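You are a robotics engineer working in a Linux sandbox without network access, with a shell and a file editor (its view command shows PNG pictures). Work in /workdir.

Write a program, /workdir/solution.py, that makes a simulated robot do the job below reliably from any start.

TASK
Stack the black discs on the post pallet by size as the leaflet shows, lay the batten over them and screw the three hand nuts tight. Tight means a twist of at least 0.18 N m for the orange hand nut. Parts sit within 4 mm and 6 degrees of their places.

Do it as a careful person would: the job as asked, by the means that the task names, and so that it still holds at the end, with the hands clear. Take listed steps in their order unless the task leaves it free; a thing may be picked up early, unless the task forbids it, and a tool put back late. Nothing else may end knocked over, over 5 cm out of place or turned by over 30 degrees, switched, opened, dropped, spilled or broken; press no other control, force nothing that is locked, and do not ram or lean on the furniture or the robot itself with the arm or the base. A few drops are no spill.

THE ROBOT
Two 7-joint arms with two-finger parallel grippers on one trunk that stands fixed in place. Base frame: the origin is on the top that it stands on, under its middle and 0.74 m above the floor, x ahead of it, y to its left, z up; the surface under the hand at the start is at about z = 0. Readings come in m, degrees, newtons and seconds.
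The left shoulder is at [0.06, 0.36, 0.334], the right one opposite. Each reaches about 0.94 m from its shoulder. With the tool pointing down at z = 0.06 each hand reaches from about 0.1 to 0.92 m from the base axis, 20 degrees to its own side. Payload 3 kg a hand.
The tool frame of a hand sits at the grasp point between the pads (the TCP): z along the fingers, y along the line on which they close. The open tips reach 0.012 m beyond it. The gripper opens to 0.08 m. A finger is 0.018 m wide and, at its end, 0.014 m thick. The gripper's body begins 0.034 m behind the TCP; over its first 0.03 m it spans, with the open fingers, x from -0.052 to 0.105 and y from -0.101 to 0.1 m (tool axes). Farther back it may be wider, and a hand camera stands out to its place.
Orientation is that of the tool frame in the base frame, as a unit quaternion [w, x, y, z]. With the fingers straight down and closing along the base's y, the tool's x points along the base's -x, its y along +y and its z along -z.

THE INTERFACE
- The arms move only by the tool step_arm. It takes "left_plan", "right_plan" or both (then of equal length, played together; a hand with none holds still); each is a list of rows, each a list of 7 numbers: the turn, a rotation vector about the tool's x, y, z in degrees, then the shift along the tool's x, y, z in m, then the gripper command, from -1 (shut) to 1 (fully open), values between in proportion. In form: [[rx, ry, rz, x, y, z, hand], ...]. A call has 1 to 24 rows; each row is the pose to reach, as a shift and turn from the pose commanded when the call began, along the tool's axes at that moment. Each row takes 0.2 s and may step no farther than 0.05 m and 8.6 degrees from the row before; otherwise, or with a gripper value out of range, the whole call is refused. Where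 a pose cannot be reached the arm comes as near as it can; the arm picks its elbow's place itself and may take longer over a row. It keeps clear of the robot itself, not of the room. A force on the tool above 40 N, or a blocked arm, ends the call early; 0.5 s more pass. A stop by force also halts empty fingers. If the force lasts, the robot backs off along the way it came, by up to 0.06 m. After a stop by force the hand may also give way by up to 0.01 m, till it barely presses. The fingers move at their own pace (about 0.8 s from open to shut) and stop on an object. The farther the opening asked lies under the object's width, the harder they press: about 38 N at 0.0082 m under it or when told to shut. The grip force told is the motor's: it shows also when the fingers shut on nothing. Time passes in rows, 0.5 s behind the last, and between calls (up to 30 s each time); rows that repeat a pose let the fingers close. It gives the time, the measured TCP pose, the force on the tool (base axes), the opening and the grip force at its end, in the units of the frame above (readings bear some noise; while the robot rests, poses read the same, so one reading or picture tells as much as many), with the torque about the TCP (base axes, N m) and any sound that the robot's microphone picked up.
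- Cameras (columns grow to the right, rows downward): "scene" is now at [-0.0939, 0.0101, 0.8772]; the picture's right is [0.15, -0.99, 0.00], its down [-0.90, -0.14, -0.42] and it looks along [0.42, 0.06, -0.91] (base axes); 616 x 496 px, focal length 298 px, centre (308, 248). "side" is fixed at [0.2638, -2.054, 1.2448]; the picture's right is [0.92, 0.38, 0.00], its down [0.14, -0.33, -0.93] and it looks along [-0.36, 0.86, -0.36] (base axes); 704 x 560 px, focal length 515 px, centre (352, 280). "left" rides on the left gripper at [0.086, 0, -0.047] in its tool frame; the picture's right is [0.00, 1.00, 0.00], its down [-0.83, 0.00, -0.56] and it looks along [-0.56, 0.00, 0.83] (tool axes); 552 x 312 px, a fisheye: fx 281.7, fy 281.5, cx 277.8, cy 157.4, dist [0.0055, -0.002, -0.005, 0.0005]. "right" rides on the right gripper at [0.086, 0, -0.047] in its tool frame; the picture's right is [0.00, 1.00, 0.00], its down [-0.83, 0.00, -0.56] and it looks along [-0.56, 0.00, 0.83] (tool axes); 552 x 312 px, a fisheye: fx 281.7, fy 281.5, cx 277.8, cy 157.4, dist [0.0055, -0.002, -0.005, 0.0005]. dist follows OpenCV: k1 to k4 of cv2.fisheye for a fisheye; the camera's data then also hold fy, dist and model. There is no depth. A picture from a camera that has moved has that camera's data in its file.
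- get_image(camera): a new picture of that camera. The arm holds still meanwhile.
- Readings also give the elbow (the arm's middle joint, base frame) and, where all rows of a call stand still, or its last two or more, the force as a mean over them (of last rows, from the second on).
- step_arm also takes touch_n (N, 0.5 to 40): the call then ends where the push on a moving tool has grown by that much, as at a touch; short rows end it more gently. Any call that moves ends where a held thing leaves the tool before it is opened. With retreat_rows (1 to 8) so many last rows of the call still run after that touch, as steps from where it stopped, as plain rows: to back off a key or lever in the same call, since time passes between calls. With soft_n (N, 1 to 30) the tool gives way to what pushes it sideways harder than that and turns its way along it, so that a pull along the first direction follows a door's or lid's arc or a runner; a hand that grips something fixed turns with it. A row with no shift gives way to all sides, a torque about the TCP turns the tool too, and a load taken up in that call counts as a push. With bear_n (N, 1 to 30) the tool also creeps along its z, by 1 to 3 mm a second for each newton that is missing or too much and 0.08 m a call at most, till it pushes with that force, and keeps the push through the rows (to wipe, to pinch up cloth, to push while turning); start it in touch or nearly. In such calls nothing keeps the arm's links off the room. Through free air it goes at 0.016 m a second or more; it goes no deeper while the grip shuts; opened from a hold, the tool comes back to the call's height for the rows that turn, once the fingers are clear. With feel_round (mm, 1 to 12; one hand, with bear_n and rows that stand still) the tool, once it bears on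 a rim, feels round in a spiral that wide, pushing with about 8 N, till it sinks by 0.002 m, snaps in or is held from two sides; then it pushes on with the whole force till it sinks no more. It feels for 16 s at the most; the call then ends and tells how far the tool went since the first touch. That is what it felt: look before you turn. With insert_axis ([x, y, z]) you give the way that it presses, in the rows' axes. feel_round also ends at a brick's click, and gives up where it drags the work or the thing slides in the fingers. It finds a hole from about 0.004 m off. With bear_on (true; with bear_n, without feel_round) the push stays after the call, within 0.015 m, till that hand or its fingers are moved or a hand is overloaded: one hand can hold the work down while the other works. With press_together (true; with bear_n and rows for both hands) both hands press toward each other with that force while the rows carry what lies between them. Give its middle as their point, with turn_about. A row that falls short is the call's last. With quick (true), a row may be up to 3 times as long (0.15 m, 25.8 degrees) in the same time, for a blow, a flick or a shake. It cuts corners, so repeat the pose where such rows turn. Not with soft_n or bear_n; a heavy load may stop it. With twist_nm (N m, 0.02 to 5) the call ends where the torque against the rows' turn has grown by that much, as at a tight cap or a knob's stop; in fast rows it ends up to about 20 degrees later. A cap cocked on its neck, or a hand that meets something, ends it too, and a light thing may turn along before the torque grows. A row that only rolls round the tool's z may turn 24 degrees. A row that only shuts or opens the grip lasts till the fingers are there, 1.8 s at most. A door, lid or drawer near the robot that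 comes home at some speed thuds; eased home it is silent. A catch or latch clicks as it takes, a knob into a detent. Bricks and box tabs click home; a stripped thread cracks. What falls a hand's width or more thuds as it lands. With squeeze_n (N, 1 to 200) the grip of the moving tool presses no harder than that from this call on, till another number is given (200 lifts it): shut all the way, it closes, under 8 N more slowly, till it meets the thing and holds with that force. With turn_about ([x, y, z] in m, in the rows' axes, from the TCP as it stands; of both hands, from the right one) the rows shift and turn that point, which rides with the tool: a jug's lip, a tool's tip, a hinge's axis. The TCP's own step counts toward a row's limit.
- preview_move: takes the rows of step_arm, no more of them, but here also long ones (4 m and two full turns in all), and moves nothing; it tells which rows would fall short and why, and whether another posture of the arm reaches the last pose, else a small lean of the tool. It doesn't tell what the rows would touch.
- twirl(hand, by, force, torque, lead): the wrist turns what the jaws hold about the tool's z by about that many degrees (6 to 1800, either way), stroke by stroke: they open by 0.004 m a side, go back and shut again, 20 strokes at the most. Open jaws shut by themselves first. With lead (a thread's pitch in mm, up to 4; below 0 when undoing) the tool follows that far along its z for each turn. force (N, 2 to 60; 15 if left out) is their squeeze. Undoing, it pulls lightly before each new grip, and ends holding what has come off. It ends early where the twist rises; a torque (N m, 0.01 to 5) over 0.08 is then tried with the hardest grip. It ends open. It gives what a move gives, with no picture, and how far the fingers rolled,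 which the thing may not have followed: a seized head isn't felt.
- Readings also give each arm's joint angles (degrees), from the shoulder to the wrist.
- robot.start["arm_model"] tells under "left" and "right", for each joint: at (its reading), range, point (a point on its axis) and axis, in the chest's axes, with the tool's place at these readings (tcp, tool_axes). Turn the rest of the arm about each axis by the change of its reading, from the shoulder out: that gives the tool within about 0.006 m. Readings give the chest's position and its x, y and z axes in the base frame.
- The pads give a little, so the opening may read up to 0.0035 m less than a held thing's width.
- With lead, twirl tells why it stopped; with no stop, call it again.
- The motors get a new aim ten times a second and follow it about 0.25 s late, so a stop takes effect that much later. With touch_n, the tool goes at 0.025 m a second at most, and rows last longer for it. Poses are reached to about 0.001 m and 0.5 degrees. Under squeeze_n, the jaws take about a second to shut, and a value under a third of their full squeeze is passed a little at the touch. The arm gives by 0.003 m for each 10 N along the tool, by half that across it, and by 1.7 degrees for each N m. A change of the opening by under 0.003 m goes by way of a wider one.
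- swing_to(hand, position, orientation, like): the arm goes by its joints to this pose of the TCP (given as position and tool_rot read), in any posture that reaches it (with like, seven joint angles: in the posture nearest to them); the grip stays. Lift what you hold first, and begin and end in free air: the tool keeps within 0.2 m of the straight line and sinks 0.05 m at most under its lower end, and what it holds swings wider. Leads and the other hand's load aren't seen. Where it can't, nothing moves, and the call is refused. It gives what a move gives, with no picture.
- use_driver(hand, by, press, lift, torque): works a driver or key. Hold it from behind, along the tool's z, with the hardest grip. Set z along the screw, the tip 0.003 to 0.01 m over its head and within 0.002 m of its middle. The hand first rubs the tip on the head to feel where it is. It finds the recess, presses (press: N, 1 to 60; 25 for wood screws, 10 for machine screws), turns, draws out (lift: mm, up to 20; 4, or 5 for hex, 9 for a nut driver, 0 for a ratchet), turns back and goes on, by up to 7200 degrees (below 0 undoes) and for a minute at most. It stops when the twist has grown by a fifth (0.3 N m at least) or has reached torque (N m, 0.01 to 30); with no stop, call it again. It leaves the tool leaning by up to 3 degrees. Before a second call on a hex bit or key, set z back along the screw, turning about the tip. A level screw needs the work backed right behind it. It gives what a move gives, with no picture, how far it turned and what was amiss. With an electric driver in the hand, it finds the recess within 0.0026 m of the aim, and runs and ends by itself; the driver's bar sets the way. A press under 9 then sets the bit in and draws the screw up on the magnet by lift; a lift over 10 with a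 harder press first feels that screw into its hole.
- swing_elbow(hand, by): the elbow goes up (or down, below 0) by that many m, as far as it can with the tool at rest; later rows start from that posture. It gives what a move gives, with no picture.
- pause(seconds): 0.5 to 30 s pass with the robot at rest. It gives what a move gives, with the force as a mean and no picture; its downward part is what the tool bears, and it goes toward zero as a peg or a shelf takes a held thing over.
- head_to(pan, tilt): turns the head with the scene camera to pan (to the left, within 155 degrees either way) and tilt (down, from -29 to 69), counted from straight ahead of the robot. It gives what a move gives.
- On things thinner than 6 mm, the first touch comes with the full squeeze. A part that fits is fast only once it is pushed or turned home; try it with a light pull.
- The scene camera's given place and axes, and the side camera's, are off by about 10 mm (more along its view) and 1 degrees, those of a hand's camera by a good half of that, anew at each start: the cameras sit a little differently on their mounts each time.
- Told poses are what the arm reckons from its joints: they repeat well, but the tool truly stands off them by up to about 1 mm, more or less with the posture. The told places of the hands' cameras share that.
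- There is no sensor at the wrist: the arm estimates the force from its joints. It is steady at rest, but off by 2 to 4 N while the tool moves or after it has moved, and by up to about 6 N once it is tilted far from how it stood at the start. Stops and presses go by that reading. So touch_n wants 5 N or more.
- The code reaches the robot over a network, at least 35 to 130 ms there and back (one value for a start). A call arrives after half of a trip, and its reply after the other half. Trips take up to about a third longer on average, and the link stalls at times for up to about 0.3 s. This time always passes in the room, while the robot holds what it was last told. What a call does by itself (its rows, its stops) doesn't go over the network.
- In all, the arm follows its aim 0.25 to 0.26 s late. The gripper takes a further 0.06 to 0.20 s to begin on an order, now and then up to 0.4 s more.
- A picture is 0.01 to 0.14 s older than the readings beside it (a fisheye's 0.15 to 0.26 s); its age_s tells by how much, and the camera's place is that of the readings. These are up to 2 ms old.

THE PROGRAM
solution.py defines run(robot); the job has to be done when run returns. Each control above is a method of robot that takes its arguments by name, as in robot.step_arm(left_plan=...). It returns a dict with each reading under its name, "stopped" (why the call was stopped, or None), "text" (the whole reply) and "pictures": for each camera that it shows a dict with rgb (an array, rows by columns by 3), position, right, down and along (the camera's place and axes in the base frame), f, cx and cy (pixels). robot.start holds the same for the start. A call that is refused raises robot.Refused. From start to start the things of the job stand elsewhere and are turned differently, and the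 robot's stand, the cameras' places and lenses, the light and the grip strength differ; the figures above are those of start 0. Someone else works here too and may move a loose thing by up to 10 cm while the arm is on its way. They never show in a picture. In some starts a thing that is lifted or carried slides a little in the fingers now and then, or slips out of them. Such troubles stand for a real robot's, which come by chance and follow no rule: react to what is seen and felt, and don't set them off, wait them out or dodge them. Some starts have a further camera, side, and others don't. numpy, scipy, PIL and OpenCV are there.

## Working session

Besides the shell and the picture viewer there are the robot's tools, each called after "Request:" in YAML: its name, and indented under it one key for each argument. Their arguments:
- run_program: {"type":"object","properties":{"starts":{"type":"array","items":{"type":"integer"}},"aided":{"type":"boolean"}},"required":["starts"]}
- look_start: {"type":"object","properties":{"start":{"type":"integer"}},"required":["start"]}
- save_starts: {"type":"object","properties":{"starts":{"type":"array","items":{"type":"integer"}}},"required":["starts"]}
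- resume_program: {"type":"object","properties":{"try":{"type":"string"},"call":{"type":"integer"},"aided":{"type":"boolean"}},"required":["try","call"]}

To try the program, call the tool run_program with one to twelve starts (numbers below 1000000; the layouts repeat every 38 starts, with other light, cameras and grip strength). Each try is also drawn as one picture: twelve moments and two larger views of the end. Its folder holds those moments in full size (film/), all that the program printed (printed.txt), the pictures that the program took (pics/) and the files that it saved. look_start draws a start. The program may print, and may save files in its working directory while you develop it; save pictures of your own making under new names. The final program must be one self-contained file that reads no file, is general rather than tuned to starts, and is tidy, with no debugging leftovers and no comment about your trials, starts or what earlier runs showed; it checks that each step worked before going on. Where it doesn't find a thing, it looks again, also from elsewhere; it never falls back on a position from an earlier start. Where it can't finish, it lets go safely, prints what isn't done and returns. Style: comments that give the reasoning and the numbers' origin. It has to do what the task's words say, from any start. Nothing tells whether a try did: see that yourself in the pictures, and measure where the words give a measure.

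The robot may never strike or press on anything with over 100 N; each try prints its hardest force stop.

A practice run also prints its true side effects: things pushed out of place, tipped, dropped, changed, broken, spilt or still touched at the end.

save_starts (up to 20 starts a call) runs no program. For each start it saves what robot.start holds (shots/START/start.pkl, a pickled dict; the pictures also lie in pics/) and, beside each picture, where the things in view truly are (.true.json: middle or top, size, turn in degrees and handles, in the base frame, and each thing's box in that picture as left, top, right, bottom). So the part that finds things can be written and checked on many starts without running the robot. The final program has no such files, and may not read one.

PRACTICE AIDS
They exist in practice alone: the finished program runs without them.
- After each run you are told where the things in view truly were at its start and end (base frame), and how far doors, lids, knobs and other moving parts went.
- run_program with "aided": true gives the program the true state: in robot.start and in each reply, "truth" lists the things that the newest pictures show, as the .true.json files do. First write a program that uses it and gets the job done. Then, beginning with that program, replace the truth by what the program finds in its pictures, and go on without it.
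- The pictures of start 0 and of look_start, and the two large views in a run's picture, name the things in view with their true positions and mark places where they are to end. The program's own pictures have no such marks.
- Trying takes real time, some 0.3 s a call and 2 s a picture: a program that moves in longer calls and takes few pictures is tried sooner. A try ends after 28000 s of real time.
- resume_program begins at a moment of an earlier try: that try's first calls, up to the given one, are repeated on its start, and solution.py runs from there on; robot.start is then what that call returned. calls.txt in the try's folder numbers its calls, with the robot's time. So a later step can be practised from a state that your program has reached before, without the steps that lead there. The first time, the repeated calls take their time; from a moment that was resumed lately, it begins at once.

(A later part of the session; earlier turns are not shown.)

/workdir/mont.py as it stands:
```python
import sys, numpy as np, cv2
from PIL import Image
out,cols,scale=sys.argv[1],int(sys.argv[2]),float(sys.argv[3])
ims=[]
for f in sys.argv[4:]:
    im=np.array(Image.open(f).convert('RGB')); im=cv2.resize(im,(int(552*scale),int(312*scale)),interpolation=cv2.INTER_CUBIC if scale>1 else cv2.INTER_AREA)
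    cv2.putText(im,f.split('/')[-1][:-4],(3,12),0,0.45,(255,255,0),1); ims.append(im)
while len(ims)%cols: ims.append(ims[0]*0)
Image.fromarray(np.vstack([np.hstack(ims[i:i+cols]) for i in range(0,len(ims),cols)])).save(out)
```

Request:
run_program:
  starts: [25,27,28,29,30,31,32,33,34,35,36,37]
  aided: true

```text
start 25: the program ran to its end; ended at 84 s after 64 calls; force stops 0; side effects: none; picture: runs/009_start25/film.png
truly, at the start (base frame, m): post pallet middle [0.38, 0.15, 0.062], turned -90.0 degrees; large black disc middle [0.298, 0.569, 0.01], turned -72.0 degrees; large black disc middle [0.392, -0.052, 0.01], turned -7.0 degrees; large black disc middle [0.483, 0.399, 0.01], turned -123.0 degrees; medium black disc middle [0.246, -0.257, 0.008], turned -158.0 degrees; medium black disc middle [0.344, 0.352, 0.008], turned 156.0 degrees; medium black disc middle [0.486, -0.215, 0.008], turned -125.0 degrees; medium black disc middle [0.397, 0.59, 0.008], turned -144.0 degrees; small black disc middle [0.382, 0.507, 0.006], turned -87.0 degrees; small black disc middle [0.343, -0.195, 0.006], turned -82.0 degrees; small black disc middle [0.279, -0.091, 0.006], turned -86.0 degrees; small black disc middle [0.497, 0.528, 0.006], turned 64.0 degrees; small black disc middle [0.275, -0.344, 0.006], turned 103.0 degrees; clamp batten middle [0.124, 0.195, 0.006], turned 176.0 degrees; orange hand nut middle [0.238, 0.092, 0.008], turned 165.0 degrees; leaflet middle [0.659, 0.234, 0.133], turned -89.0 degrees
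truly, at the end (base frame, m): post pallet middle [0.38, 0.15, 0.062], turned -90.0 degrees; large black disc middle [0.298, 0.569, 0.01], turned -72.0 degrees; large black disc middle [0.392, -0.052, 0.01], turned -7.0 degrees; large black disc middle [0.483, 0.399, 0.01], turned -123.0 degrees; medium black disc middle [0.246, -0.257, 0.008], turned -158.0 degrees; medium black disc middle [0.344, 0.352, 0.008], turned 156.0 degrees; medium black disc middle [0.486, -0.215, 0.008], turned -125.0 degrees; medium black disc middle [0.397, 0.59, 0.008], turned -144.0 degrees; small black disc middle [0.382, 0.507, 0.006], turned -87.0 degrees; small black disc middle [0.343, -0.195, 0.006], turned -82.0 degrees; small black disc middle [0.279, -0.091, 0.006], turned -86.0 degrees; small black disc middle [0.275, -0.344, 0.006], turned 103.0 degrees; clamp batten middle [0.124, 0.195, 0.006], turned 176.0 degrees; orange hand nut middle [0.238, 0.092, 0.008], turned 165.0 degrees; orange hand nut middle [0.127, 0.053, 0.008], turned 121.0 degrees; orange hand nut middle [0.214, 0.388, 0.008], turned 172.0 degrees

start 27: the program ran to its end; ended at 83 s after 64 calls; force stops 0; side effects: none; picture: runs/009_start27/film.png
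truly, at the start (base frame, m): post pallet middle [0.38, 0.1, 0.062], turned -90.0 degrees; large black disc middle [0.258, 0.475, 0.01], turned -124.0 degrees; large black disc middle [0.4, -0.126, 0.01], turned -89.0 degrees; large black disc middle [0.5, 0.267, 0.01], turned 93.0 degrees; medium black disc middle [0.176, -0.255, 0.008], turned -94.0 degrees; medium black disc middle [0.381, 0.332, 0.008], turned -114.0 degrees; medium black disc middle [0.519, -0.194, 0.008], turned 87.0 degrees; medium black disc middle [0.45, 0.585, 0.008], turned 64.0 degrees; small black disc middle [0.494, 0.472, 0.006], turned -170.0 degrees; small black disc middle [0.301, -0.188, 0.006], turned 156.0 degrees; small black disc middle [0.516, -0.077, 0.006], turned 31.0 degrees; small black disc middle [0.398, 0.415, 0.006], turned -51.0 degrees; small black disc middle [0.415, -0.34, 0.006], turned -91.0 degrees; clamp batten middle [0.124, 0.136, 0.006], turned 98.0 degrees; orange hand nut middle [0.244, -0.061, 0.008], turned 90.0 degrees; orange hand nut middle [0.24, -0.126, 0.008], turned 7.0 degrees
truly, at the end (base frame, m): post pallet middle [0.38, 0.1, 0.062], turned -90.0 degrees; large black disc middle [0.258, 0.475, 0.01], turned -124.0 degrees; large black disc middle [0.4, -0.126, 0.01], turned -89.0 degrees; large black disc middle [0.5, 0.267, 0.01], turned 93.0 degrees; medium black disc middle [0.176, -0.255, 0.008], turned -94.0 degrees; medium black disc middle [0.381, 0.332, 0.008], turned -114.0 degrees; medium black disc middle [0.519, -0.194, 0.008], turned 87.0 degrees; small black disc middle [0.494, 0.472, 0.006], turned -170.0 degrees; small black disc middle [0.301, -0.188, 0.006], turned 156.0 degrees; small black disc middle [0.516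, -0.077, 0.006], turned 31.0 degrees; small black disc middle [0.398, 0.415, 0.006], turned -51.0 degrees; small black disc middle [0.415, -0.34, 0.006], turned -91.0 degrees; clamp batten middle [0.124, 0.136, 0.006], turned 98.0 degrees; orange hand nut middle [0.244, -0.061, 0.008], turned 90.0 degrees; orange hand nut middle [0.24, -0.126, 0.008], turned 7.0 degrees; orange hand nut middle [0.225, 0.337, 0.008], turned 86.0 degrees

start 28: the program ran to its end; ended at 83 s after 64 calls; force stops 0; side effects: none; picture: runs/009_start28/film.png
truly, at the start (base frame, m): post pallet middle [0.391, 0.132, 0.062], turned -84.0 degrees; large black disc middle [0.293, 0.527, 0.01], turned 75.0 degrees; large black disc middle [0.338, -0.094, 0.01], turned 133.0 degrees; large black disc middle [0.506, 0.353, 0.01], turned 173.0 degrees; medium black disc middle [0.128, -0.142, 0.008], turned 155.0 degrees; medium black disc middle [0.317, 0.359, 0.008], turned 98.0 degrees; medium black disc middle [0.608, -0.217, 0.008], turned 137.0 degrees; medium black disc middle [0.406, 0.685, 0.008], turned 165.0 degrees; small black disc middle [0.386, 0.502, 0.006], turned 144.0 degrees; small black disc middle [0.388, -0.205, 0.006], turned 8.0 degrees; small black disc middle [0.468, -0.107, 0.006], turned -125.0 degrees; small black disc middle [0.41, 0.416, 0.006], turned -24.0 degrees; small black disc middle [0.229, -0.291, 0.006], turned 8.0 degrees; clamp batten middle [0.227, 0.235, 0.006], turned -93.0 degrees; orange hand nut middle [0.151, 0.103, 0.008], turned 162.0 degrees; orange hand nut middle [0.203, 0.053, 0.008], turned 81.0 degrees
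truly, at the end (base frame, m): post pallet middle [0.391, 0.132, 0.062], turned -84.0 degrees; large black disc middle [0.293, 0.527, 0.01], turned 75.0 degrees; large black disc middle [0.338, -0.094, 0.01], turned 133.0 degrees; large black disc middle [0.506, 0.353, 0.01], turned 173.0 degrees; medium black disc middle [0.128, -0.142, 0.008], turned 155.0 degrees; medium black disc middle [0.317, 0.359, 0.008], turned 98.0 degrees; medium black disc middle [0.608, -0.217, 0.008], turned 137.0 degrees; medium black disc middle [0.406, 0.685, 0.008], turned 165.0 degrees; small black disc middle [0.386, 0.502, 0.006], turned 144.0 degrees; small black disc middle [0.388, -0.205, 0.006], turned 8.0 degrees; small black disc middle [0.468, -0.107, 0.006], turned -125.0 degrees; small black disc middle [0.41, 0.416, 0.006], turned -24.0 degrees; small black disc middle [0.229, -0.291, 0.006], turned 8.0 degrees; clamp batten middle [0.227, 0.235, 0.006], turned -93.0 degrees; orange hand nut middle [0.151, 0.103, 0.008], turned 162.0 degrees; orange hand nut middle [0.203, 0.053, 0.008], turned 81.0 degrees

start 29: the program ran to its end; ended at 84 s after 64 calls; force stops 0; side effects: none; picture: runs/009_start29/film.png
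truly, at the start (base frame, m): post pallet middle [0.385, 0.091, 0.062], turned -90.0 degrees; large black disc middle [0.397, -0.145, 0.01], turned 107.0 degrees; large black disc middle [0.618, 0.375, 0.01], turned -130.0 degrees; medium black disc middle [0.275, -0.292, 0.008], turned -131.0 degrees; medium black disc middle [0.436, 0.332, 0.008], turned -118.0 degrees; medium black disc middle [0.496, -0.174, 0.008], turned 35.0 degrees; medium black disc middle [0.427, 0.615, 0.008], turned -176.0 degrees; small black disc middle [0.344, 0.434, 0.006], turned -160.0 degrees; small black disc middle [0.395, -0.24, 0.006], turned -112.0 degrees; small black disc middle [0.5, -0.05, 0.006], turned 40.0 degrees; small black disc middle [0.521, 0.473, 0.006], turned 36.0 degrees; small black disc middle [0.405, -0.313, 0.006], turned -67.0 degrees; clamp batten middle [0.267, 0.143, 0.006], turned -88.0 degrees; orange hand nut middle [0.221, -0.055, 0.008], turned 77.0 degrees; orange hand nut middle [0.297, -0.167, 0.008], turned 58.0 degrees; orange hand nut middle [0.216, 0.343, 0.008], turned -84.0 degrees
truly, at the end (base frame, m): post pallet middle [0.385, 0.091, 0.062], turned -90.0 degrees; large black disc middle [0.196, 0.449, 0.01], turned 62.0 degrees; large black disc middle [0.397, -0.145, 0.01], turned 107.0 degrees; large black disc middle [0.618, 0.375, 0.01], turned -130.0 degrees; medium black disc middle [0.275, -0.292, 0.008], turned -131.0 degrees; medium black disc middle [0.436, 0.332, 0.008], turned -118.0 degrees; medium black disc middle [0.496, -0.174, 0.008], turned 35.0 degrees; medium black disc middle [0.427, 0.615, 0.008], turned -176.0 degrees; small black disc middle [0.344, 0.434, 0.006], turned -160.0 degrees; small black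 disc middle [0.395, -0.24, 0.006], turned -112.0 degrees; small black disc middle [0.5, -0.05, 0.006], turned 40.0 degrees; small black disc middle [0.521, 0.473, 0.006], turned 36.0 degrees; small black disc middle [0.405, -0.313, 0.006], turned -67.0 degrees; clamp batten middle [0.267, 0.143, 0.006], turned -88.0 degrees; orange hand nut middle [0.221, -0.055, 0.008], turned 77.0 degrees; orange hand nut middle [0.297, -0.167, 0.008], turned 58.0 degrees

start 30: the program ran to its end; ended at 85 s after 64 calls; force stops 0; side effects: none; picture: runs/009_start30/film.png
truly, at the start (base frame, m): post pallet middle [0.425, 0.02, 0.062], turned 81.0 degrees; large black disc middle [0.236, 0.356, 0.01], turned 36.0 degrees; large black disc middle [0.218, -0.111, 0.01], turned 172.0 degrees; large black disc middle [0.442, 0.243, 0.01], turned -120.0 degrees; medium black disc middle [0.299, -0.241, 0.008], turned -145.0 degrees; medium black disc middle [0.32, 0.241, 0.008], turned -99.0 degrees; medium black disc middle [0.594, -0.344, 0.008], turned -61.0 degrees; medium black disc middle [0.387, 0.431, 0.008], turned 48.0 degrees; small black disc middle [0.429, 0.352, 0.006], turned 146.0 degrees; small black disc middle [0.505, -0.313, 0.006], turned -42.0 degrees; small black disc middle [0.478, -0.227, 0.006], turned -132.0 degrees; small black disc middle [0.547, 0.361, 0.006], turned -154.0 degrees; small black disc middle [0.34, -0.379, 0.006], turned 32.0 degrees; clamp batten middle [0.156, 0.143, 0.006], turned -166.0 degrees; orange hand nut middle [0.295, -0.174, 0.008], turned -178.0 degrees; orange hand nut middle [0.149, -0.25, 0.008], turned 106.0 degrees
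truly, at the end (base frame, m): post pallet middle [0.425, 0.02, 0.062], turned 81.0 degrees; large black disc middle [0.236, 0.356, 0.01], turned 36.0 degrees; large black disc middle [0.218, -0.111, 0.01], turned 172.0 degrees; large black disc middle [0.442, 0.243, 0.01], turned -120.0 degrees; medium black disc middle [0.299, -0.241, 0.008], turned -145.0 degrees; medium black disc middle [0.32, 0.241, 0.008], turned -99.0 degrees; medium black disc middle [0.594, -0.344, 0.008], turned -61.0 degrees; medium black disc middle [0.387, 0.431, 0.008], turned 48.0 degrees; small black disc middle [0.429, 0.352, 0.006], turned 146.0 degrees; small black disc middle [0.505, -0.313, 0.006], turned -42.0 degrees; small black disc middle [0.478, -0.227, 0.006], turned -132.0 degrees; small black disc middle [0.547, 0.361, 0.006], turned -154.0 degrees; small black disc middle [0.34, -0.379, 0.006], turned 32.0 degrees; clamp batten middle [0.156, 0.143, 0.006], turned -166.0 degrees; orange hand nut middle [0.295, -0.174, 0.008], turned -178.0 degrees; orange hand nut middle [0.149, -0.25, 0.008], turned 106.0 degrees

start 31: the program ran to its end; ended at 85 s after 64 calls; force stops 0; side effects: none; picture: runs/009_start31/film.png
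truly, at the start (base frame, m): post pallet middle [0.413, 0.233, 0.062], turned -99.0 degrees; large black disc middle [0.366, -0.019, 0.01], turned -121.0 degrees; large black disc middle [0.495, 0.471, 0.01], turned 15.0 degrees; medium black disc middle [0.105, -0.019, 0.008], turned 120.0 degrees; medium black disc middle [0.398, 0.486, 0.008], turned 9.0 degrees; medium black disc middle [0.415, -0.204, 0.008], turned -30.0 degrees; medium black disc middle [0.553, 0.644, 0.008], turned 97.0 degrees; small black disc middle [0.353, 0.596, 0.006], turned 161.0 degrees; small black disc middle [0.378, -0.125, 0.006], turned -135.0 degrees; small black disc middle [0.493, -0.044, 0.006], turned 158.0 degrees; small black disc middle [0.48, 0.563, 0.006], turned -116.0 degrees; small black disc middle [0.272, -0.138, 0.006], turned -67.0 degrees; clamp batten middle [0.165, 0.174, 0.006], turned -144.0 degrees; orange hand nut middle [0.281, 0.0, 0.008], turned -85.0 degrees; orange hand nut middle [0.215, 0.023, 0.008], turned 73.0 degrees; orange hand nut middle [0.269, 0.367, 0.008], turned 157.0 degrees
truly, at the end (base frame, m): post pallet middle [0.413, 0.233, 0.062], turned -99.0 degrees; large black disc middle [0.203, 0.503, 0.01], turned 17.0 degrees; large black disc middle [0.366, -0.019, 0.01], turned -121.0 degrees; large black disc middle [0.495, 0.471, 0.01], turned 15.0 degrees; medium black disc middle [0.105, -0.019, 0.008], turned 120.0 degrees; medium black disc middle [0.398, 0.486, 0.008], turned 9.0 degrees; medium black disc middle [0.415, -0.204, 0.008], turned -30.0 degrees; medium black disc middle [0.553, 0.644, 0.008], turned 97.0 degrees; small black disc middle [0.353, 0.596, 0.006], turned 161.0 degrees; small black disc middle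 [0.378, -0.125, 0.006], turned -135.0 degrees; small black disc middle [0.493, -0.044, 0.006], turned 158.0 degrees; small black disc middle [0.48, 0.563, 0.006], turned -116.0 degrees; small black disc middle [0.272, -0.138, 0.006], turned -67.0 degrees; clamp batten middle [0.165, 0.174, 0.006], turned -144.0 degrees; orange hand nut middle [0.281, 0.0, 0.008], turned -85.0 degrees; orange hand nut middle [0.215, 0.023, 0.008], turned 73.0 degrees

start 32: the program ran to its end; ended at 86 s after 64 calls; force stops 0; side effects: none; picture: runs/009_start32/film.png
truly, at the start (base frame, m): post pallet middle [0.405, -0.108, 0.062], turned -85.0 degrees; large black disc middle [0.38, -0.338, 0.01], turned 127.0 degrees; large black disc middle [0.484, 0.128, 0.01], turned -97.0 degrees; medium black disc middle [0.211, -0.36, 0.008], turned 114.0 degrees; medium black disc middle [0.321, 0.167, 0.008], turned -146.0 degrees; medium black disc middle [0.578, -0.462, 0.008], turned -7.0 degrees; medium black disc middle [0.442, 0.315, 0.008], turned -163.0 degrees; small black disc middle [0.312, 0.275, 0.006], turned 29.0 degrees; small black disc middle [0.344, -0.44, 0.006], turned -57.0 degrees; small black disc middle [0.518, -0.392, 0.006], turned -19.0 degrees; small black disc middle [0.617, 0.178, 0.006], turned 23.0 degrees; small black disc middle [0.482, -0.492, 0.006], turned 82.0 degrees; clamp batten middle [0.23, -0.031, 0.006], turned -82.0 degrees; orange hand nut middle [0.213, -0.2, 0.008], turned -89.0 degrees; orange hand nut middle [0.245, -0.26, 0.008], turned 169.0 degrees; leaflet middle [0.643, -0.106, 0.133], turned -90.0 degrees
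truly, at the end (base frame, m): post pallet middle [0.405, -0.108, 0.062], turned -85.0 degrees; large black disc middle [0.1, 0.21, 0.01], turned 102.0 degrees; large black disc middle [0.38, -0.338, 0.01], turned 127.0 degrees; large black disc middle [0.484, 0.128, 0.01], turned -97.0 degrees; medium black disc middle [0.211, -0.36, 0.008], turned 114.0 degrees; medium black disc middle [0.321, 0.167, 0.008], turned -146.0 degrees; medium black disc middle [0.578, -0.462, 0.008], turned -7.0 degrees; medium black disc middle [0.442, 0.315, 0.008], turned -163.0 degrees; small black disc middle [0.312, 0.275, 0.006], turned 29.0 degrees; small black disc middle [0.344, -0.44, 0.006], turned -57.0 degrees; small black disc middle [0.518, -0.392, 0.006], turned -19.0 degrees; small black disc middle [0.482, -0.492, 0.006], turned 82.0 degrees; clamp batten middle [0.23, -0.031, 0.006], turned -82.0 degrees; orange hand nut middle [0.213, -0.2, 0.008], turned -89.0 degrees; orange hand nut middle [0.245, -0.26, 0.008], turned 169.0 degrees; orange hand nut middle [0.16, 0.066, 0.008], turned 174.0 degrees

start 33: the program ran to its end; ended at 85 s after 64 calls; force stops 0; side effects: none; picture: runs/009_start33/film.png
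truly, at the start (base frame, m): post pallet middle [0.367, 0.035, 0.062], turned -91.0 degrees; large black disc middle [0.01, 0.187, 0.01], turned -149.0 degrees; large black disc middle [0.323, -0.173, 0.01], turned 120.0 degrees; large black disc middle [0.408, 0.27, 0.01], turned 42.0 degrees; medium black disc middle [0.152, -0.268, 0.008], turned -117.0 degrees; medium black disc middle [0.306, 0.252, 0.008], turned 128.0 degrees; medium black disc middle [0.528, -0.206, 0.008], turned 136.0 degrees; medium black disc middle [0.281, 0.454, 0.008], turned 154.0 degrees; small black disc middle [0.259, 0.384, 0.006], turned 95.0 degrees; small black disc middle [0.232, -0.263, 0.006], turned -154.0 degrees; small black disc middle [0.426, -0.263, 0.006], turned 4.0 degrees; small black disc middle [0.506, 0.415, 0.006], turned -134.0 degrees; small black disc middle [0.25, -0.409, 0.006], turned 113.0 degrees; clamp batten middle [0.201, 0.063, 0.006], turned -116.0 degrees; orange hand nut middle [0.143, -0.107, 0.008], turned 21.0 degrees; orange hand nut middle [0.247, -0.173, 0.008], turned -3.0 degrees
truly, at the end (base frame, m): post pallet middle [0.367, 0.035, 0.062], turned -91.0 degrees; large black disc middle [0.01, 0.187, 0.01], turned -149.0 degrees; large black disc middle [0.323, -0.173, 0.01], turned 120.0 degrees; large black disc middle [0.408, 0.27, 0.01], turned 42.0 degrees; medium black disc middle [0.152, -0.268, 0.008], turned -117.0 degrees; medium black disc middle [0.306, 0.252, 0.008], turned 128.0 degrees; medium black disc middle [0.528, -0.206, 0.008], turned 136.0 degrees; medium black disc middle [0.281, 0.454, 0.008], turned 154.0 degrees; small black disc middle [0.259, 0.384, 0.006], turned 95.0 degrees; small black disc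 middle [0.232, -0.263, 0.006], turned -154.0 degrees; small black disc middle [0.426, -0.263, 0.006], turned 4.0 degrees; small black disc middle [0.506, 0.415, 0.006], turned -134.0 degrees; small black disc middle [0.25, -0.409, 0.006], turned 113.0 degrees; clamp batten middle [0.201, 0.063, 0.006], turned -116.0 degrees; orange hand nut middle [0.143, -0.107, 0.008], turned 21.0 degrees; orange hand nut middle [0.247, -0.173, 0.008], turned -3.0 degrees

start 34: the program ran to its end; ended at 83 s after 64 calls; force stops 0; side effects: none; picture: runs/009_start34/film.png
truly, at the start (base frame, m): post pallet middle [0.38, 0.2, 0.062], turned -90.0 degrees; large black disc middle [0.339, -0.006, 0.01], turned -5.0 degrees; large black disc middle [0.503, 0.443, 0.01], turned 128.0 degrees; medium black disc middle [0.139, -0.091, 0.008], turned 66.0 degrees; medium black disc middle [0.378, 0.44, 0.008], turned -54.0 degrees; medium black disc middle [0.557, -0.186, 0.008], turned -145.0 degrees; medium black disc middle [0.435, 0.676, 0.008], turned -165.0 degrees; small black disc middle [0.289, 0.552, 0.006], turned 130.0 degrees; small black disc middle [0.424, -0.146, 0.006], turned -58.0 degrees; small black disc middle [0.421, -0.05, 0.006], turned -82.0 degrees; small black disc middle [0.508, 0.529, 0.006], turned 177.0 degrees; small black disc middle [0.378, -0.32, 0.006], turned 163.0 degrees; clamp batten middle [0.25, 0.172, 0.006], turned 97.0 degrees; orange hand nut middle [0.237, 0.006, 0.008], turned -125.0 degrees; orange hand nut middle [0.32, -0.099, 0.008], turned 136.0 degrees; orange hand nut middle [0.245, 0.373, 0.008], turned -175.0 degrees
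truly, at the end (base frame, m): post pallet middle [0.38, 0.2, 0.062], turned -90.0 degrees; large black disc middle [0.178, 0.483, 0.01], turned 104.0 degrees; large black disc middle [0.339, -0.006, 0.01], turned -5.0 degrees; large black disc middle [0.503, 0.443, 0.01], turned 128.0 degrees; medium black disc middle [0.139, -0.091, 0.008], turned 66.0 degrees; medium black disc middle [0.378, 0.44, 0.008], turned -54.0 degrees; medium black disc middle [0.557, -0.186, 0.008], turned -145.0 degrees; medium black disc middle [0.435, 0.676, 0.008], turned -165.0 degrees; small black disc middle [0.289, 0.552, 0.006], turned 130.0 degrees; small black disc middle [0.424, -0.146, 0.006], turned -58.0 degrees; small black disc middle [0.421, -0.05, 0.006], turned -82.0 degrees; small black disc middle [0.508, 0.529, 0.006], turned 177.0 degrees; small black disc middle [0.378, -0.32, 0.006], turned 163.0 degrees; clamp batten middle [0.25, 0.172, 0.006], turned 97.0 degrees; orange hand nut middle [0.237, 0.006, 0.008], turned -125.0 degrees; orange hand nut middle [0.32, -0.099, 0.008], turned 136.0 degrees

start 35: the program ran to its end; ended at 84 s after 64 calls; force stops 0; side effects: none; picture: runs/009_start35/film.png
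truly, at the start (base frame, m): post pallet middle [0.362, 0.005, 0.062], turned -91.0 degrees; large black disc middle [0.265, 0.39, 0.01], turned 119.0 degrees; large black disc middle [0.401, -0.204, 0.01], turned 89.0 degrees; large black disc middle [0.496, 0.079, 0.01], turned 41.0 degrees; medium black disc middle [0.282, -0.266, 0.008], turned -38.0 degrees; medium black disc middle [0.461, 0.206, 0.008], turned -98.0 degrees; medium black disc middle [0.442, -0.306, 0.008], turned -25.0 degrees; medium black disc middle [0.364, 0.441, 0.008], turned -126.0 degrees; small black disc middle [0.397, 0.353, 0.006], turned 26.0 degrees; small black disc middle [0.364, -0.297, 0.006], turned 172.0 degrees; small black disc middle [0.537, -0.202, 0.006], turned -128.0 degrees; small black disc middle [0.541, 0.337, 0.006], turned 111.0 degrees; small black disc middle [0.502, -0.396, 0.006], turned 160.0 degrees; clamp batten middle [0.154, 0.03, 0.006], turned 70.0 degrees; orange hand nut middle [0.251, -0.12, 0.008], turned 146.0 degrees; orange hand nut middle [0.284, -0.195, 0.008], turned -119.0 degrees
truly, at the end (base frame, m): post pallet middle [0.362, 0.005, 0.062], turned -91.0 degrees; large black disc middle [0.265, 0.39, 0.01], turned 119.0 degrees; large black disc middle [0.401, -0.204, 0.01], turned 89.0 degrees; large black disc middle [0.496, 0.079, 0.01], turned 41.0 degrees; medium black disc middle [0.282, -0.266, 0.008], turned -38.0 degrees; medium black disc middle [0.461, 0.206, 0.008], turned -98.0 degrees; medium black disc middle [0.442, -0.306, 0.008], turned -25.0 degrees; medium black disc middle [0.364, 0.441, 0.008], turned -126.0 degrees; small black disc middle [0.397, 0.353, 0.006], turned 26.0 degrees; small black disc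 middle [0.364, -0.297, 0.006], turned 172.0 degrees; small black disc middle [0.537, -0.202, 0.006], turned -128.0 degrees; small black disc middle [0.541, 0.337, 0.006], turned 111.0 degrees; small black disc middle [0.502, -0.396, 0.006], turned 160.0 degrees; clamp batten middle [0.154, 0.03, 0.006], turned 70.0 degrees; orange hand nut middle [0.251, -0.12, 0.008], turned 146.0 degrees; orange hand nut middle [0.284, -0.195, 0.008], turned -119.0 degrees

start 36: the program ran to its end; ended at 83 s after 64 calls; force stops 0; side effects: none; picture: runs/009_start36/film.png
truly, at the start (base frame, m): post pallet middle [0.393, 0.219, 0.062], turned -96.0 degrees; large black disc middle [0.246, 0.562, 0.01], turned 108.0 degrees; large black disc middle [0.364, -0.028, 0.01], turned 11.0 degrees; large black disc middle [0.493, 0.46, 0.01], turned 125.0 degrees; medium black disc middle [0.179, -0.054, 0.008], turned -180.0 degrees; medium black disc middle [0.394, 0.443, 0.008], turned 77.0 degrees; medium black disc middle [0.475, -0.121, 0.008], turned -173.0 degrees; medium black disc middle [0.372, 0.618, 0.008], turned 87.0 degrees; small black disc middle [0.309, 0.428, 0.006], turned -163.0 degrees; small black disc middle [0.344, -0.148, 0.006], turned 97.0 degrees; small black disc middle [0.475, 0.0, 0.006], turned -1.0 degrees; small black disc middle [0.564, 0.579, 0.006], turned 37.0 degrees; clamp batten middle [0.224, 0.17, 0.006], turned -114.0 degrees; orange hand nut middle [0.273, -0.031, 0.008], turned -4.0 degrees; leaflet middle [0.653, 0.209, 0.133], turned -89.0 degrees
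truly, at the end (base frame, m): post pallet middle [0.393, 0.219, 0.062], turned -96.0 degrees; large black disc middle [0.246, 0.562, 0.01], turned 108.0 degrees; large black disc middle [0.364, -0.028, 0.01], turned 11.0 degrees; large black disc middle [0.493, 0.46, 0.01], turned 125.0 degrees; medium black disc middle [0.179, -0.054, 0.008], turned -180.0 degrees; medium black disc middle [0.394, 0.443, 0.008], turned 77.0 degrees; medium black disc middle [0.475, -0.121, 0.008], turned -173.0 degrees; medium black disc middle [0.372, 0.618, 0.008], turned 87.0 degrees; small black disc middle [0.309, 0.428, 0.006], turned -163.0 degrees; small black disc middle [0.344, -0.148, 0.006], turned 97.0 degrees; small black disc middle [0.475, 0.0, 0.006], turned -1.0 degrees; small black disc middle [0.199, -0.178, 0.006], turned -168.0 degrees; clamp batten middle [0.224, 0.17, 0.006], turned -114.0 degrees; orange hand nut middle [0.147, 0.014, 0.008], turned 97.0 degrees; orange hand nut middle [0.273, -0.031, 0.008], turned -4.0 degrees; orange hand nut middle [0.142, 0.439, 0.008], turned -152.0 degrees

start 37: the program ran to its end; ended at 87 s after 64 calls; force stops 0; side effects: none; picture: runs/009_start37/film.png
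truly, at the start (base frame, m): post pallet middle [0.371, 0.21, 0.062], turned -95.0 degrees; large black disc middle [0.166, 0.552, 0.01], turned -65.0 degrees; large black disc middle [0.357, -0.059, 0.01], turned 11.0 degrees; large black disc middle [0.418, 0.433, 0.01], turned 112.0 degrees; medium black disc middle [0.279, -0.113, 0.008], turned -6.0 degrees; medium black disc middle [0.307, 0.436, 0.008], turned 155.0 degrees; medium black disc middle [0.474, -0.158, 0.008], turned 23.0 degrees; medium black disc middle [0.384, 0.644, 0.008], turned -179.0 degrees; small black disc middle [0.282, 0.558, 0.006], turned 144.0 degrees; small black disc middle [0.28, -0.233, 0.006], turned 70.0 degrees; small black disc middle [0.444, -0.056, 0.006], turned 9.0 degrees; small black disc middle [0.432, 0.535, 0.006], turned -99.0 degrees; small black disc middle [0.369, -0.279, 0.006], turned -168.0 degrees; clamp batten middle [0.243, 0.225, 0.006], turned -92.0 degrees; orange hand nut middle [0.127, 0.064, 0.008], turned 72.0 degrees; orange hand nut middle [0.14, 0.007, 0.008], turned 70.0 degrees
truly, at the end (base frame, m): post pallet middle [0.371, 0.21, 0.062], turned -95.0 degrees; large black disc middle [0.166, 0.552, 0.01], turned -65.0 degrees; large black disc middle [0.357, -0.059, 0.01], turned 11.0 degrees; large black disc middle [0.418, 0.433, 0.01], turned 112.0 degrees; medium black disc middle [0.279, -0.113, 0.008], turned -6.0 degrees; medium black disc middle [0.307, 0.436, 0.008], turned 155.0 degrees; medium black disc middle [0.474, -0.158, 0.008], turned 23.0 degrees; medium black disc middle [0.384, 0.644, 0.008], turned -179.0 degrees; small black disc middle [0.282, 0.558, 0.006], turned 144.0 degrees; small black disc middle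 [0.28, -0.233, 0.006], turned 70.0 degrees; small black disc middle [0.444, -0.056, 0.006], turned 9.0 degrees; small black disc middle [0.432, 0.535, 0.006], turned -99.0 degrees; small black disc middle [0.369, -0.279, 0.006], turned -168.0 degrees; clamp batten middle [0.243, 0.225, 0.006], turned -92.0 degrees; orange hand nut middle [0.127, 0.064, 0.008], turned 72.0 degrees; orange hand nut middle [0.14, 0.007, 0.008], turned 70.0 degrees
```

```bash
cd /workdir
cat > data.py <<'E'
import glob, pickle, re, numpy as np
def load(s):
    d=[x for x in sorted(glob.glob(f'/workdir/runs/00[6-9]_start{s}'))][-1]
    L=pickle.load(open(d+'/log.pkl','rb')); T={}
    for l in L:
        for t in l['truth']: T[(t['name'],tuple(t['centre']))]=t
    return L,list(T.values())
E
cat > /tmp/a.py <<'E'
import sys; sys.path.insert(0,'/workdir')
from data import *
import json
from collections import Counter
allT={}
for s in range(38):
    L,T=load(s); allT[s]=T
    c=Counter(t['name'] for t in T); P=[t for t in T if 'pallet' in t['name']][0]; lf=[t for t in T if 'leaflet' in t['name']]
    hard=[]
    for t in T:
        if t['name'] in('post pallet','leaflet'): continue
        x,y,_=t['centre']; dl,dr=np.hypot(x-.06,y-.36),np.hypot(x-.06,y+.36)
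        if min(dl,dr)<0.27 and max(dl,dr)>0.74 or min(dl,dr)<0.17 or x<0.11: hard.append(f"{t['name'][0]}({x:.2f},{y:.2f};{min(dl,dr):.3f},{max(dl,dr):.2f})")
    print(s,len(T),np.round(np.array(lf[0]['centre'][:2])-P['centre'][:2],3) if lf else None,lf[0]['yaw'] if lf else '',' '.join(hard))
json.dump(allT,open('truth.json','w'))
E
python3 /tmp/a.py; grep -h -E "refused|no ik|stopped" runs/00[6-9]*/out.txt | cut -c1-200 | head
```

```text
0 16 None  l(0.20,0.41;0.143,0.78) s(0.28,0.51;0.265,0.89)
1 17 None  l(0.13,0.23;0.149,0.59) m(0.32,0.39;0.257,0.80) s(0.31,-0.35;0.251,0.75) o(0.09,-0.19;0.176,0.55)
2 18 [0.256 0.023] -90.0 l(0.25,0.44;0.207,0.82) o(0.20,0.31;0.146,0.68)
3 18 [ 0.279 -0.035] -89.0 m(0.29,0.46;0.253,0.86) o(0.32,0.37;0.264,0.78)
4 17 None  l(0.29,0.50;0.269,0.89) o(0.24,0.37;0.176,0.75)
5 18 [0.205 0.02 ] -90.0 l(0.17,0.25;0.161,0.62) s(0.28,-0.36;0.215,0.76) s(0.23,-0.51;0.228,0.89)
6 16 None  l(0.24,0.44;0.197,0.82) s(0.26,-0.37;0.195,0.76)
7 16 None  
8 17 None  l(0.24,0.41;0.189,0.79)
9 16 None  l(0.18,0.37;0.125,0.74) m(0.12,-0.23;0.141,0.59) m(0.26,0.49;0.237,0.88)
10 17 None  m(0.19,-0.46;0.160,0.83) o(0.16,-0.26;0.146,0.62) o(0.26,-0.46;0.224,0.85)
11 16 None  l(0.10,0.21;0.155,0.57)
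12 16 None  l(0.10,0.63;0.271,0.99) s(0.19,0.57;0.248,0.94) c(0.03,0.20;0.165,0.56) o(0.08,0.12;0.239,0.48) o(0.07,0.06;0.299,0.42)
13 18 [ 0.225 -0.068] -92.0 m(0.24,-0.51;0.231,0.88) o(0.28,-0.40;0.220,0.79)
14 16 None  l(0.20,0.39;0.147,0.76)
15 17 None  l(0.13,0.53;0.186,0.89) m(0.07,-0.09;0.274,0.45) o(0.28,0.47;0.247,0.86)
16 16 None  l(0.17,0.46;0.146,0.83) m(0.29,0.47;0.258,0.86) o(0.09,-0.01;0.355,0.37)
17 16 None  l(0.11,0.50;0.147,0.86)
18 16 None  l(0.18,0.43;0.137,0.80)
19 16 None  l(0.20,0.49;0.194,0.87)
20 18 [0.22  0.033] -88.0 l(0.20,0.33;0.148,0.71) m(0.32,-0.43;0.267,0.83) m(0.17,0.42;0.128,0.79)
21 17 None  l(0.18,0.47;0.162,0.84) o(0.29,0.36;0.230,0.76)
22 18 [0.27  0.036] -90.0 l(0.24,0.47;0.212,0.85) s(0.29,-0.36;0.235,0.76) o(0.25,0.38;0.190,0.76) m(0.17,-0.26;0.149,0.63)
23 18 [ 0.299 -0.067] -92.0 l(0.25,0.38;0.195,0.77) s(0.29,-0.36;0.232,0.76)
24 17 None  l(0.18,0.49;0.179,0.86) m(0.30,0.35;0.238,0.75) s(0.29,0.43;0.238,0.82) o(0.19,0.38;0.132,0.75)
25 18 [0.279 0.084] -89.0 o(0.21,0.39;0.157,0.76)
26 18 [ 0.244 -0.051] -87.0 m(0.17,-0.38;0.116,0.75) m(0.32,0.40;0.259,0.80) s(0.28,-0.50;0.262,0.89) o(0.05,0.09;0.266,0.45) l(0.03,0.20;0.162,0.56)
27 17 None  l(0.26,0.47;0.229,0.86) m(0.18,-0.26;0.156,0.63) o(0.23,0.34;0.167,0.72)
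28 16 None  m(0.32,0.36;0.257,0.76)
29 17 None  l(0.20,0.45;0.163,0.82) o(0.22,0.34;0.157,0.72)
30 16 None  o(0.15,-0.25;0.141,0.62)
31 17 None  l(0.20,0.50;0.202,0.87) m(0.10,-0.02;0.344,0.38) o(0.27,0.37;0.209,0.76)
32 18 [0.238 0.002] -90.0 l(0.10,0.21;0.155,0.57) m(0.21,-0.36;0.151,0.74)
33 16 None  l(0.01,0.19;0.180,0.55) m(0.15,-0.27;0.130,0.63) m(0.28,0.45;0.240,0.84) s(0.26,0.38;0.200,0.77) s(0.25,-0.41;0.196,0.79)
34 17 None  l(0.18,0.48;0.170,0.85) o(0.24,0.37;0.185,0.76)
35 16 None  l(0.27,0.39;0.207,0.78)
36 18 [ 0.26 -0.01] -89.0 s(0.31,0.43;0.258,0.83) o(0.14,0.44;0.114,0.80)
37 16 None  l(0.17,0.55;0.219,0.92) m(0.31,0.44;0.258,0.83)
no ik left [0.245  0.2163 0.17  ]
no ik left [0.2698 0.2581 0.2   ]
refused right [0.2171 0.2363 0.22  ] it found no way there; nothing moved
```

```bash
cd /workdir && ls && cat lib0.py && cat kin.py && cat data.py && cat mont.py
```

```text
data.py
kin.py
lib0.py
mont.py
pics
runs
shots
solution.py
start0
truth.json
v
import numpy as np, pickle, time
from scipy.spatial.transform import Rotation as Rot
from PIL import Image
np.set_printoptions(precision=4, suppress=True)
def down(yaw, tilt=0):
    return Rot.from_euler('z',yaw,degrees=True).as_matrix()@np.diag([-1.,1,-1])@Rot.from_euler('y',tilt,degrees=True).as_matrix()
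class R:
    def __init__(s,robot):
        s.r=robot; s.last=robot.start; s.g={'left':1,'right':1}; s.log=[]
    def pose(s,h):
        q=s.last[h+'_tool_rot']; return np.array(s.last[h+'_position']),Rot.from_quat([*q[1:],q[0]]).as_matrix()
    def rows(s,h,p,Rm,step=0.04,g=None,astep=8):
        p0,R0=s.pose(h); d=R0.T@(np.array(p)-p0); rv=Rot.from_matrix(R0.T@Rm).as_rotvec(degrees=True)
        n=max(1,int(np.ceil(max(np.linalg.norm(d)/step,np.linalg.norm(rv)/astep))))
        return [[*(rv*k/n),*(d*k/n),s.g[h]] for k in range(1,n+1)]
    def go(s,h,p,Rm,step=0.04,**kw):
        while True:
            rows=s.rows(h,p,Rm,step)
            s.last=s.r.step_arm(**{h+'_plan':[[float(x) for x in r] for r in rows[:24]]},**kw)
            if len(rows)<=24 or s.last['stopped']: break
        print('go',h,np.array(p),'->',s.pose(h)[0],s.last['stopped'],s.last['time'],s.last[h+'_contact_force'])
        return s.last
    def grip(s,h,g,**kw):
        s.g[h]=g
        s.last=s.r.step_arm(**{h+'_plan':[[0,0,0,0,0,0,g]]},**kw)
        print('grip',h,g,s.last[h+'_opening'],s.last[h+'_grip_force'],s.last['time'],s.last['stopped'])
        return s.last
    def pic(s,h,name=None):
        r=s.r.get_image(camera=h); p=r['pictures'][h]
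        s.log.append(dict(h=h,pic=p,pose=s.pose(h) if h in s.g else None,truth=r.get('truth'),name=name))
        pickle.dump(s.log,open('log.pkl','wb'))
        return r
import cv2
def proj(p,X):
    X=np.asarray(X,float)-p['position']; x=X@p['right']; y=X@p['down']; z=X@p['along']
    if 'dist' not in p: return np.stack([p['cx']+p['f']*x/z,p['cy']+p['f']*y/z],-1)
    r=np.hypot(x,y)+1e-12; t=np.arctan2(r,z); k=p['dist']; d=t*(1+t**2*(k[0]+t**2*(k[1]+t**2*(k[2]+t**2*k[3]))))
    return np.stack([p['cx']+p['f']*d*x/r,p['cy']+p['fy']*d*y/r],-1)
def ortho(p,o,u,v,nu,nv,res):
    a,b=np.meshgrid((np.arange(nu)-nu/2)*res,(np.arange(nv)-nv/2)*res)
    X=np.array(o)+a[...,None]*np.array(u)+b[...,None]*np.array(v); m=proj(p,X).astype(np.float32)
    return cv2.remap(p['rgb'],m[...,0],m[...,1],cv2.INTER_CUBIC)
import numpy as np
SIGN={'left':1,'right':-1}
LIMITS=np.radians([[-164,164],[-99,99],[-164,164],[6,174],[-164,164],[-33,179],[-209,119]])
UPPER=np.array([0.0825,0,0.316]); FORE=np.array([-0.0825,0,0.384]); HAND=np.array([-0.088,0,0.207])
def shoulder(h): return np.array([0.06,0.36*SIGN[h],0.334])
def rot(axis,a):
    a=np.asarray(a,float); R=np.zeros(a.shape+(3,3)); i,j=(axis+1)%3,(axis+2)%3
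    R[...,axis,axis]=1; R[...,i,i]=R[...,j,j]=np.cos(a); R[...,j,i]=np.sin(a); R[...,i,j]=-np.sin(a); return R
def jsign(h): return np.array([-SIGN[h],1]*3+[-SIGN[h]])
def fk(h,q):
    a=np.asarray(q)*jsign(h); F=[]; R=np.eye(3)
    for i in range(7): R=R@rot(1 if i%2 else 2,a[...,i]); F.append(R)
    E=shoulder(h)+F[2]@UPPER; W=E+F[3]@FORE
    return F,E,W,W+F[5]@HAND
def ik(h,P,R,step=2):
    a7=np.radians(np.arange(-205,116,step))*jsign(h)[6]
    R6=R@rot(2,-a7); d=P-R6@HAND-shoulder(h)
    u,v=np.linalg.norm(UPPER),np.linalg.norm(FORE); out=[]
    with np.errstate(invalid='ignore'):
        a4=np.arccos(((d*d).sum(1)-u*u-v*v)/(2*u*v))+np.arctan2(UPPER[0],UPPER[2])-np.arctan2(FORE[0],FORE[2])
        d4=rot(1,-a4)@UPPER+FORE; d6=np.einsum('nji,nj->ni',R6,d); b=np.arcsin(-d6[:,1]/d4[:,0])
        for a5 in (b,np.pi-b):
            a6=np.arctan2(d4[:,0]*np.cos(a5),d4[:,2])-np.arctan2(d6[:,0],d6[:,2])
            R3=R6@rot(1,-a6)@rot(2,-a5)@rot(1,-a4)
            for s in (1,-1):
                out.append(np.stack([np.arctan2(s*R3[:,1,2],s*R3[:,0,2]),s*np.arccos(R3[:,2,2].clip(-1,1)),np.arctan2(s*R3[:,2,1],-s*R3[:,2,0]),a4,a5,a6,a7],1))
    q=np.concatenate(out)*jsign(h); q[:,:6]=(q[:,:6]+np.pi)%(2*np.pi)-np.pi
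    return q[((q>LIMITS[:,0])&(q<LIMITS[:,1])).all(1)]
import glob, pickle, re, numpy as np
def load(s):
    d=[x for x in sorted(glob.glob(f'/workdir/runs/00[6-9]_start{s}'))][-1]
    L=pickle.load(open(d+'/log.pkl','rb')); T={}
    for l in L:
        for t in l['truth']: T[(t['name'],tuple(t['centre']))]=t
    return L,list(T.values())
import sys, numpy as np, cv2
from PIL import Image
out,cols,scale=sys.argv[1],int(sys.argv[2]),float(sys.argv[3])
ims=[]
for f in sys.argv[4:]:
    im=np.array(Image.open(f).convert('RGB')); im=cv2.resize(im,(int(552*scale),int(312*scale)),interpolation=cv2.INTER_CUBIC if scale>1 else cv2.INTER_AREA)
    cv2.putText(im,f.split('/')[-1][:-4],(3,12),0,0.45,(255,255,0),1); ims.append(im)
while len(ims)%cols: ims.append(ims[0]*0)
Image.fromarray(np.vstack([np.hstack(ims[i:i+cols]) for i in range(0,len(ims),cols)])).save(out)
```

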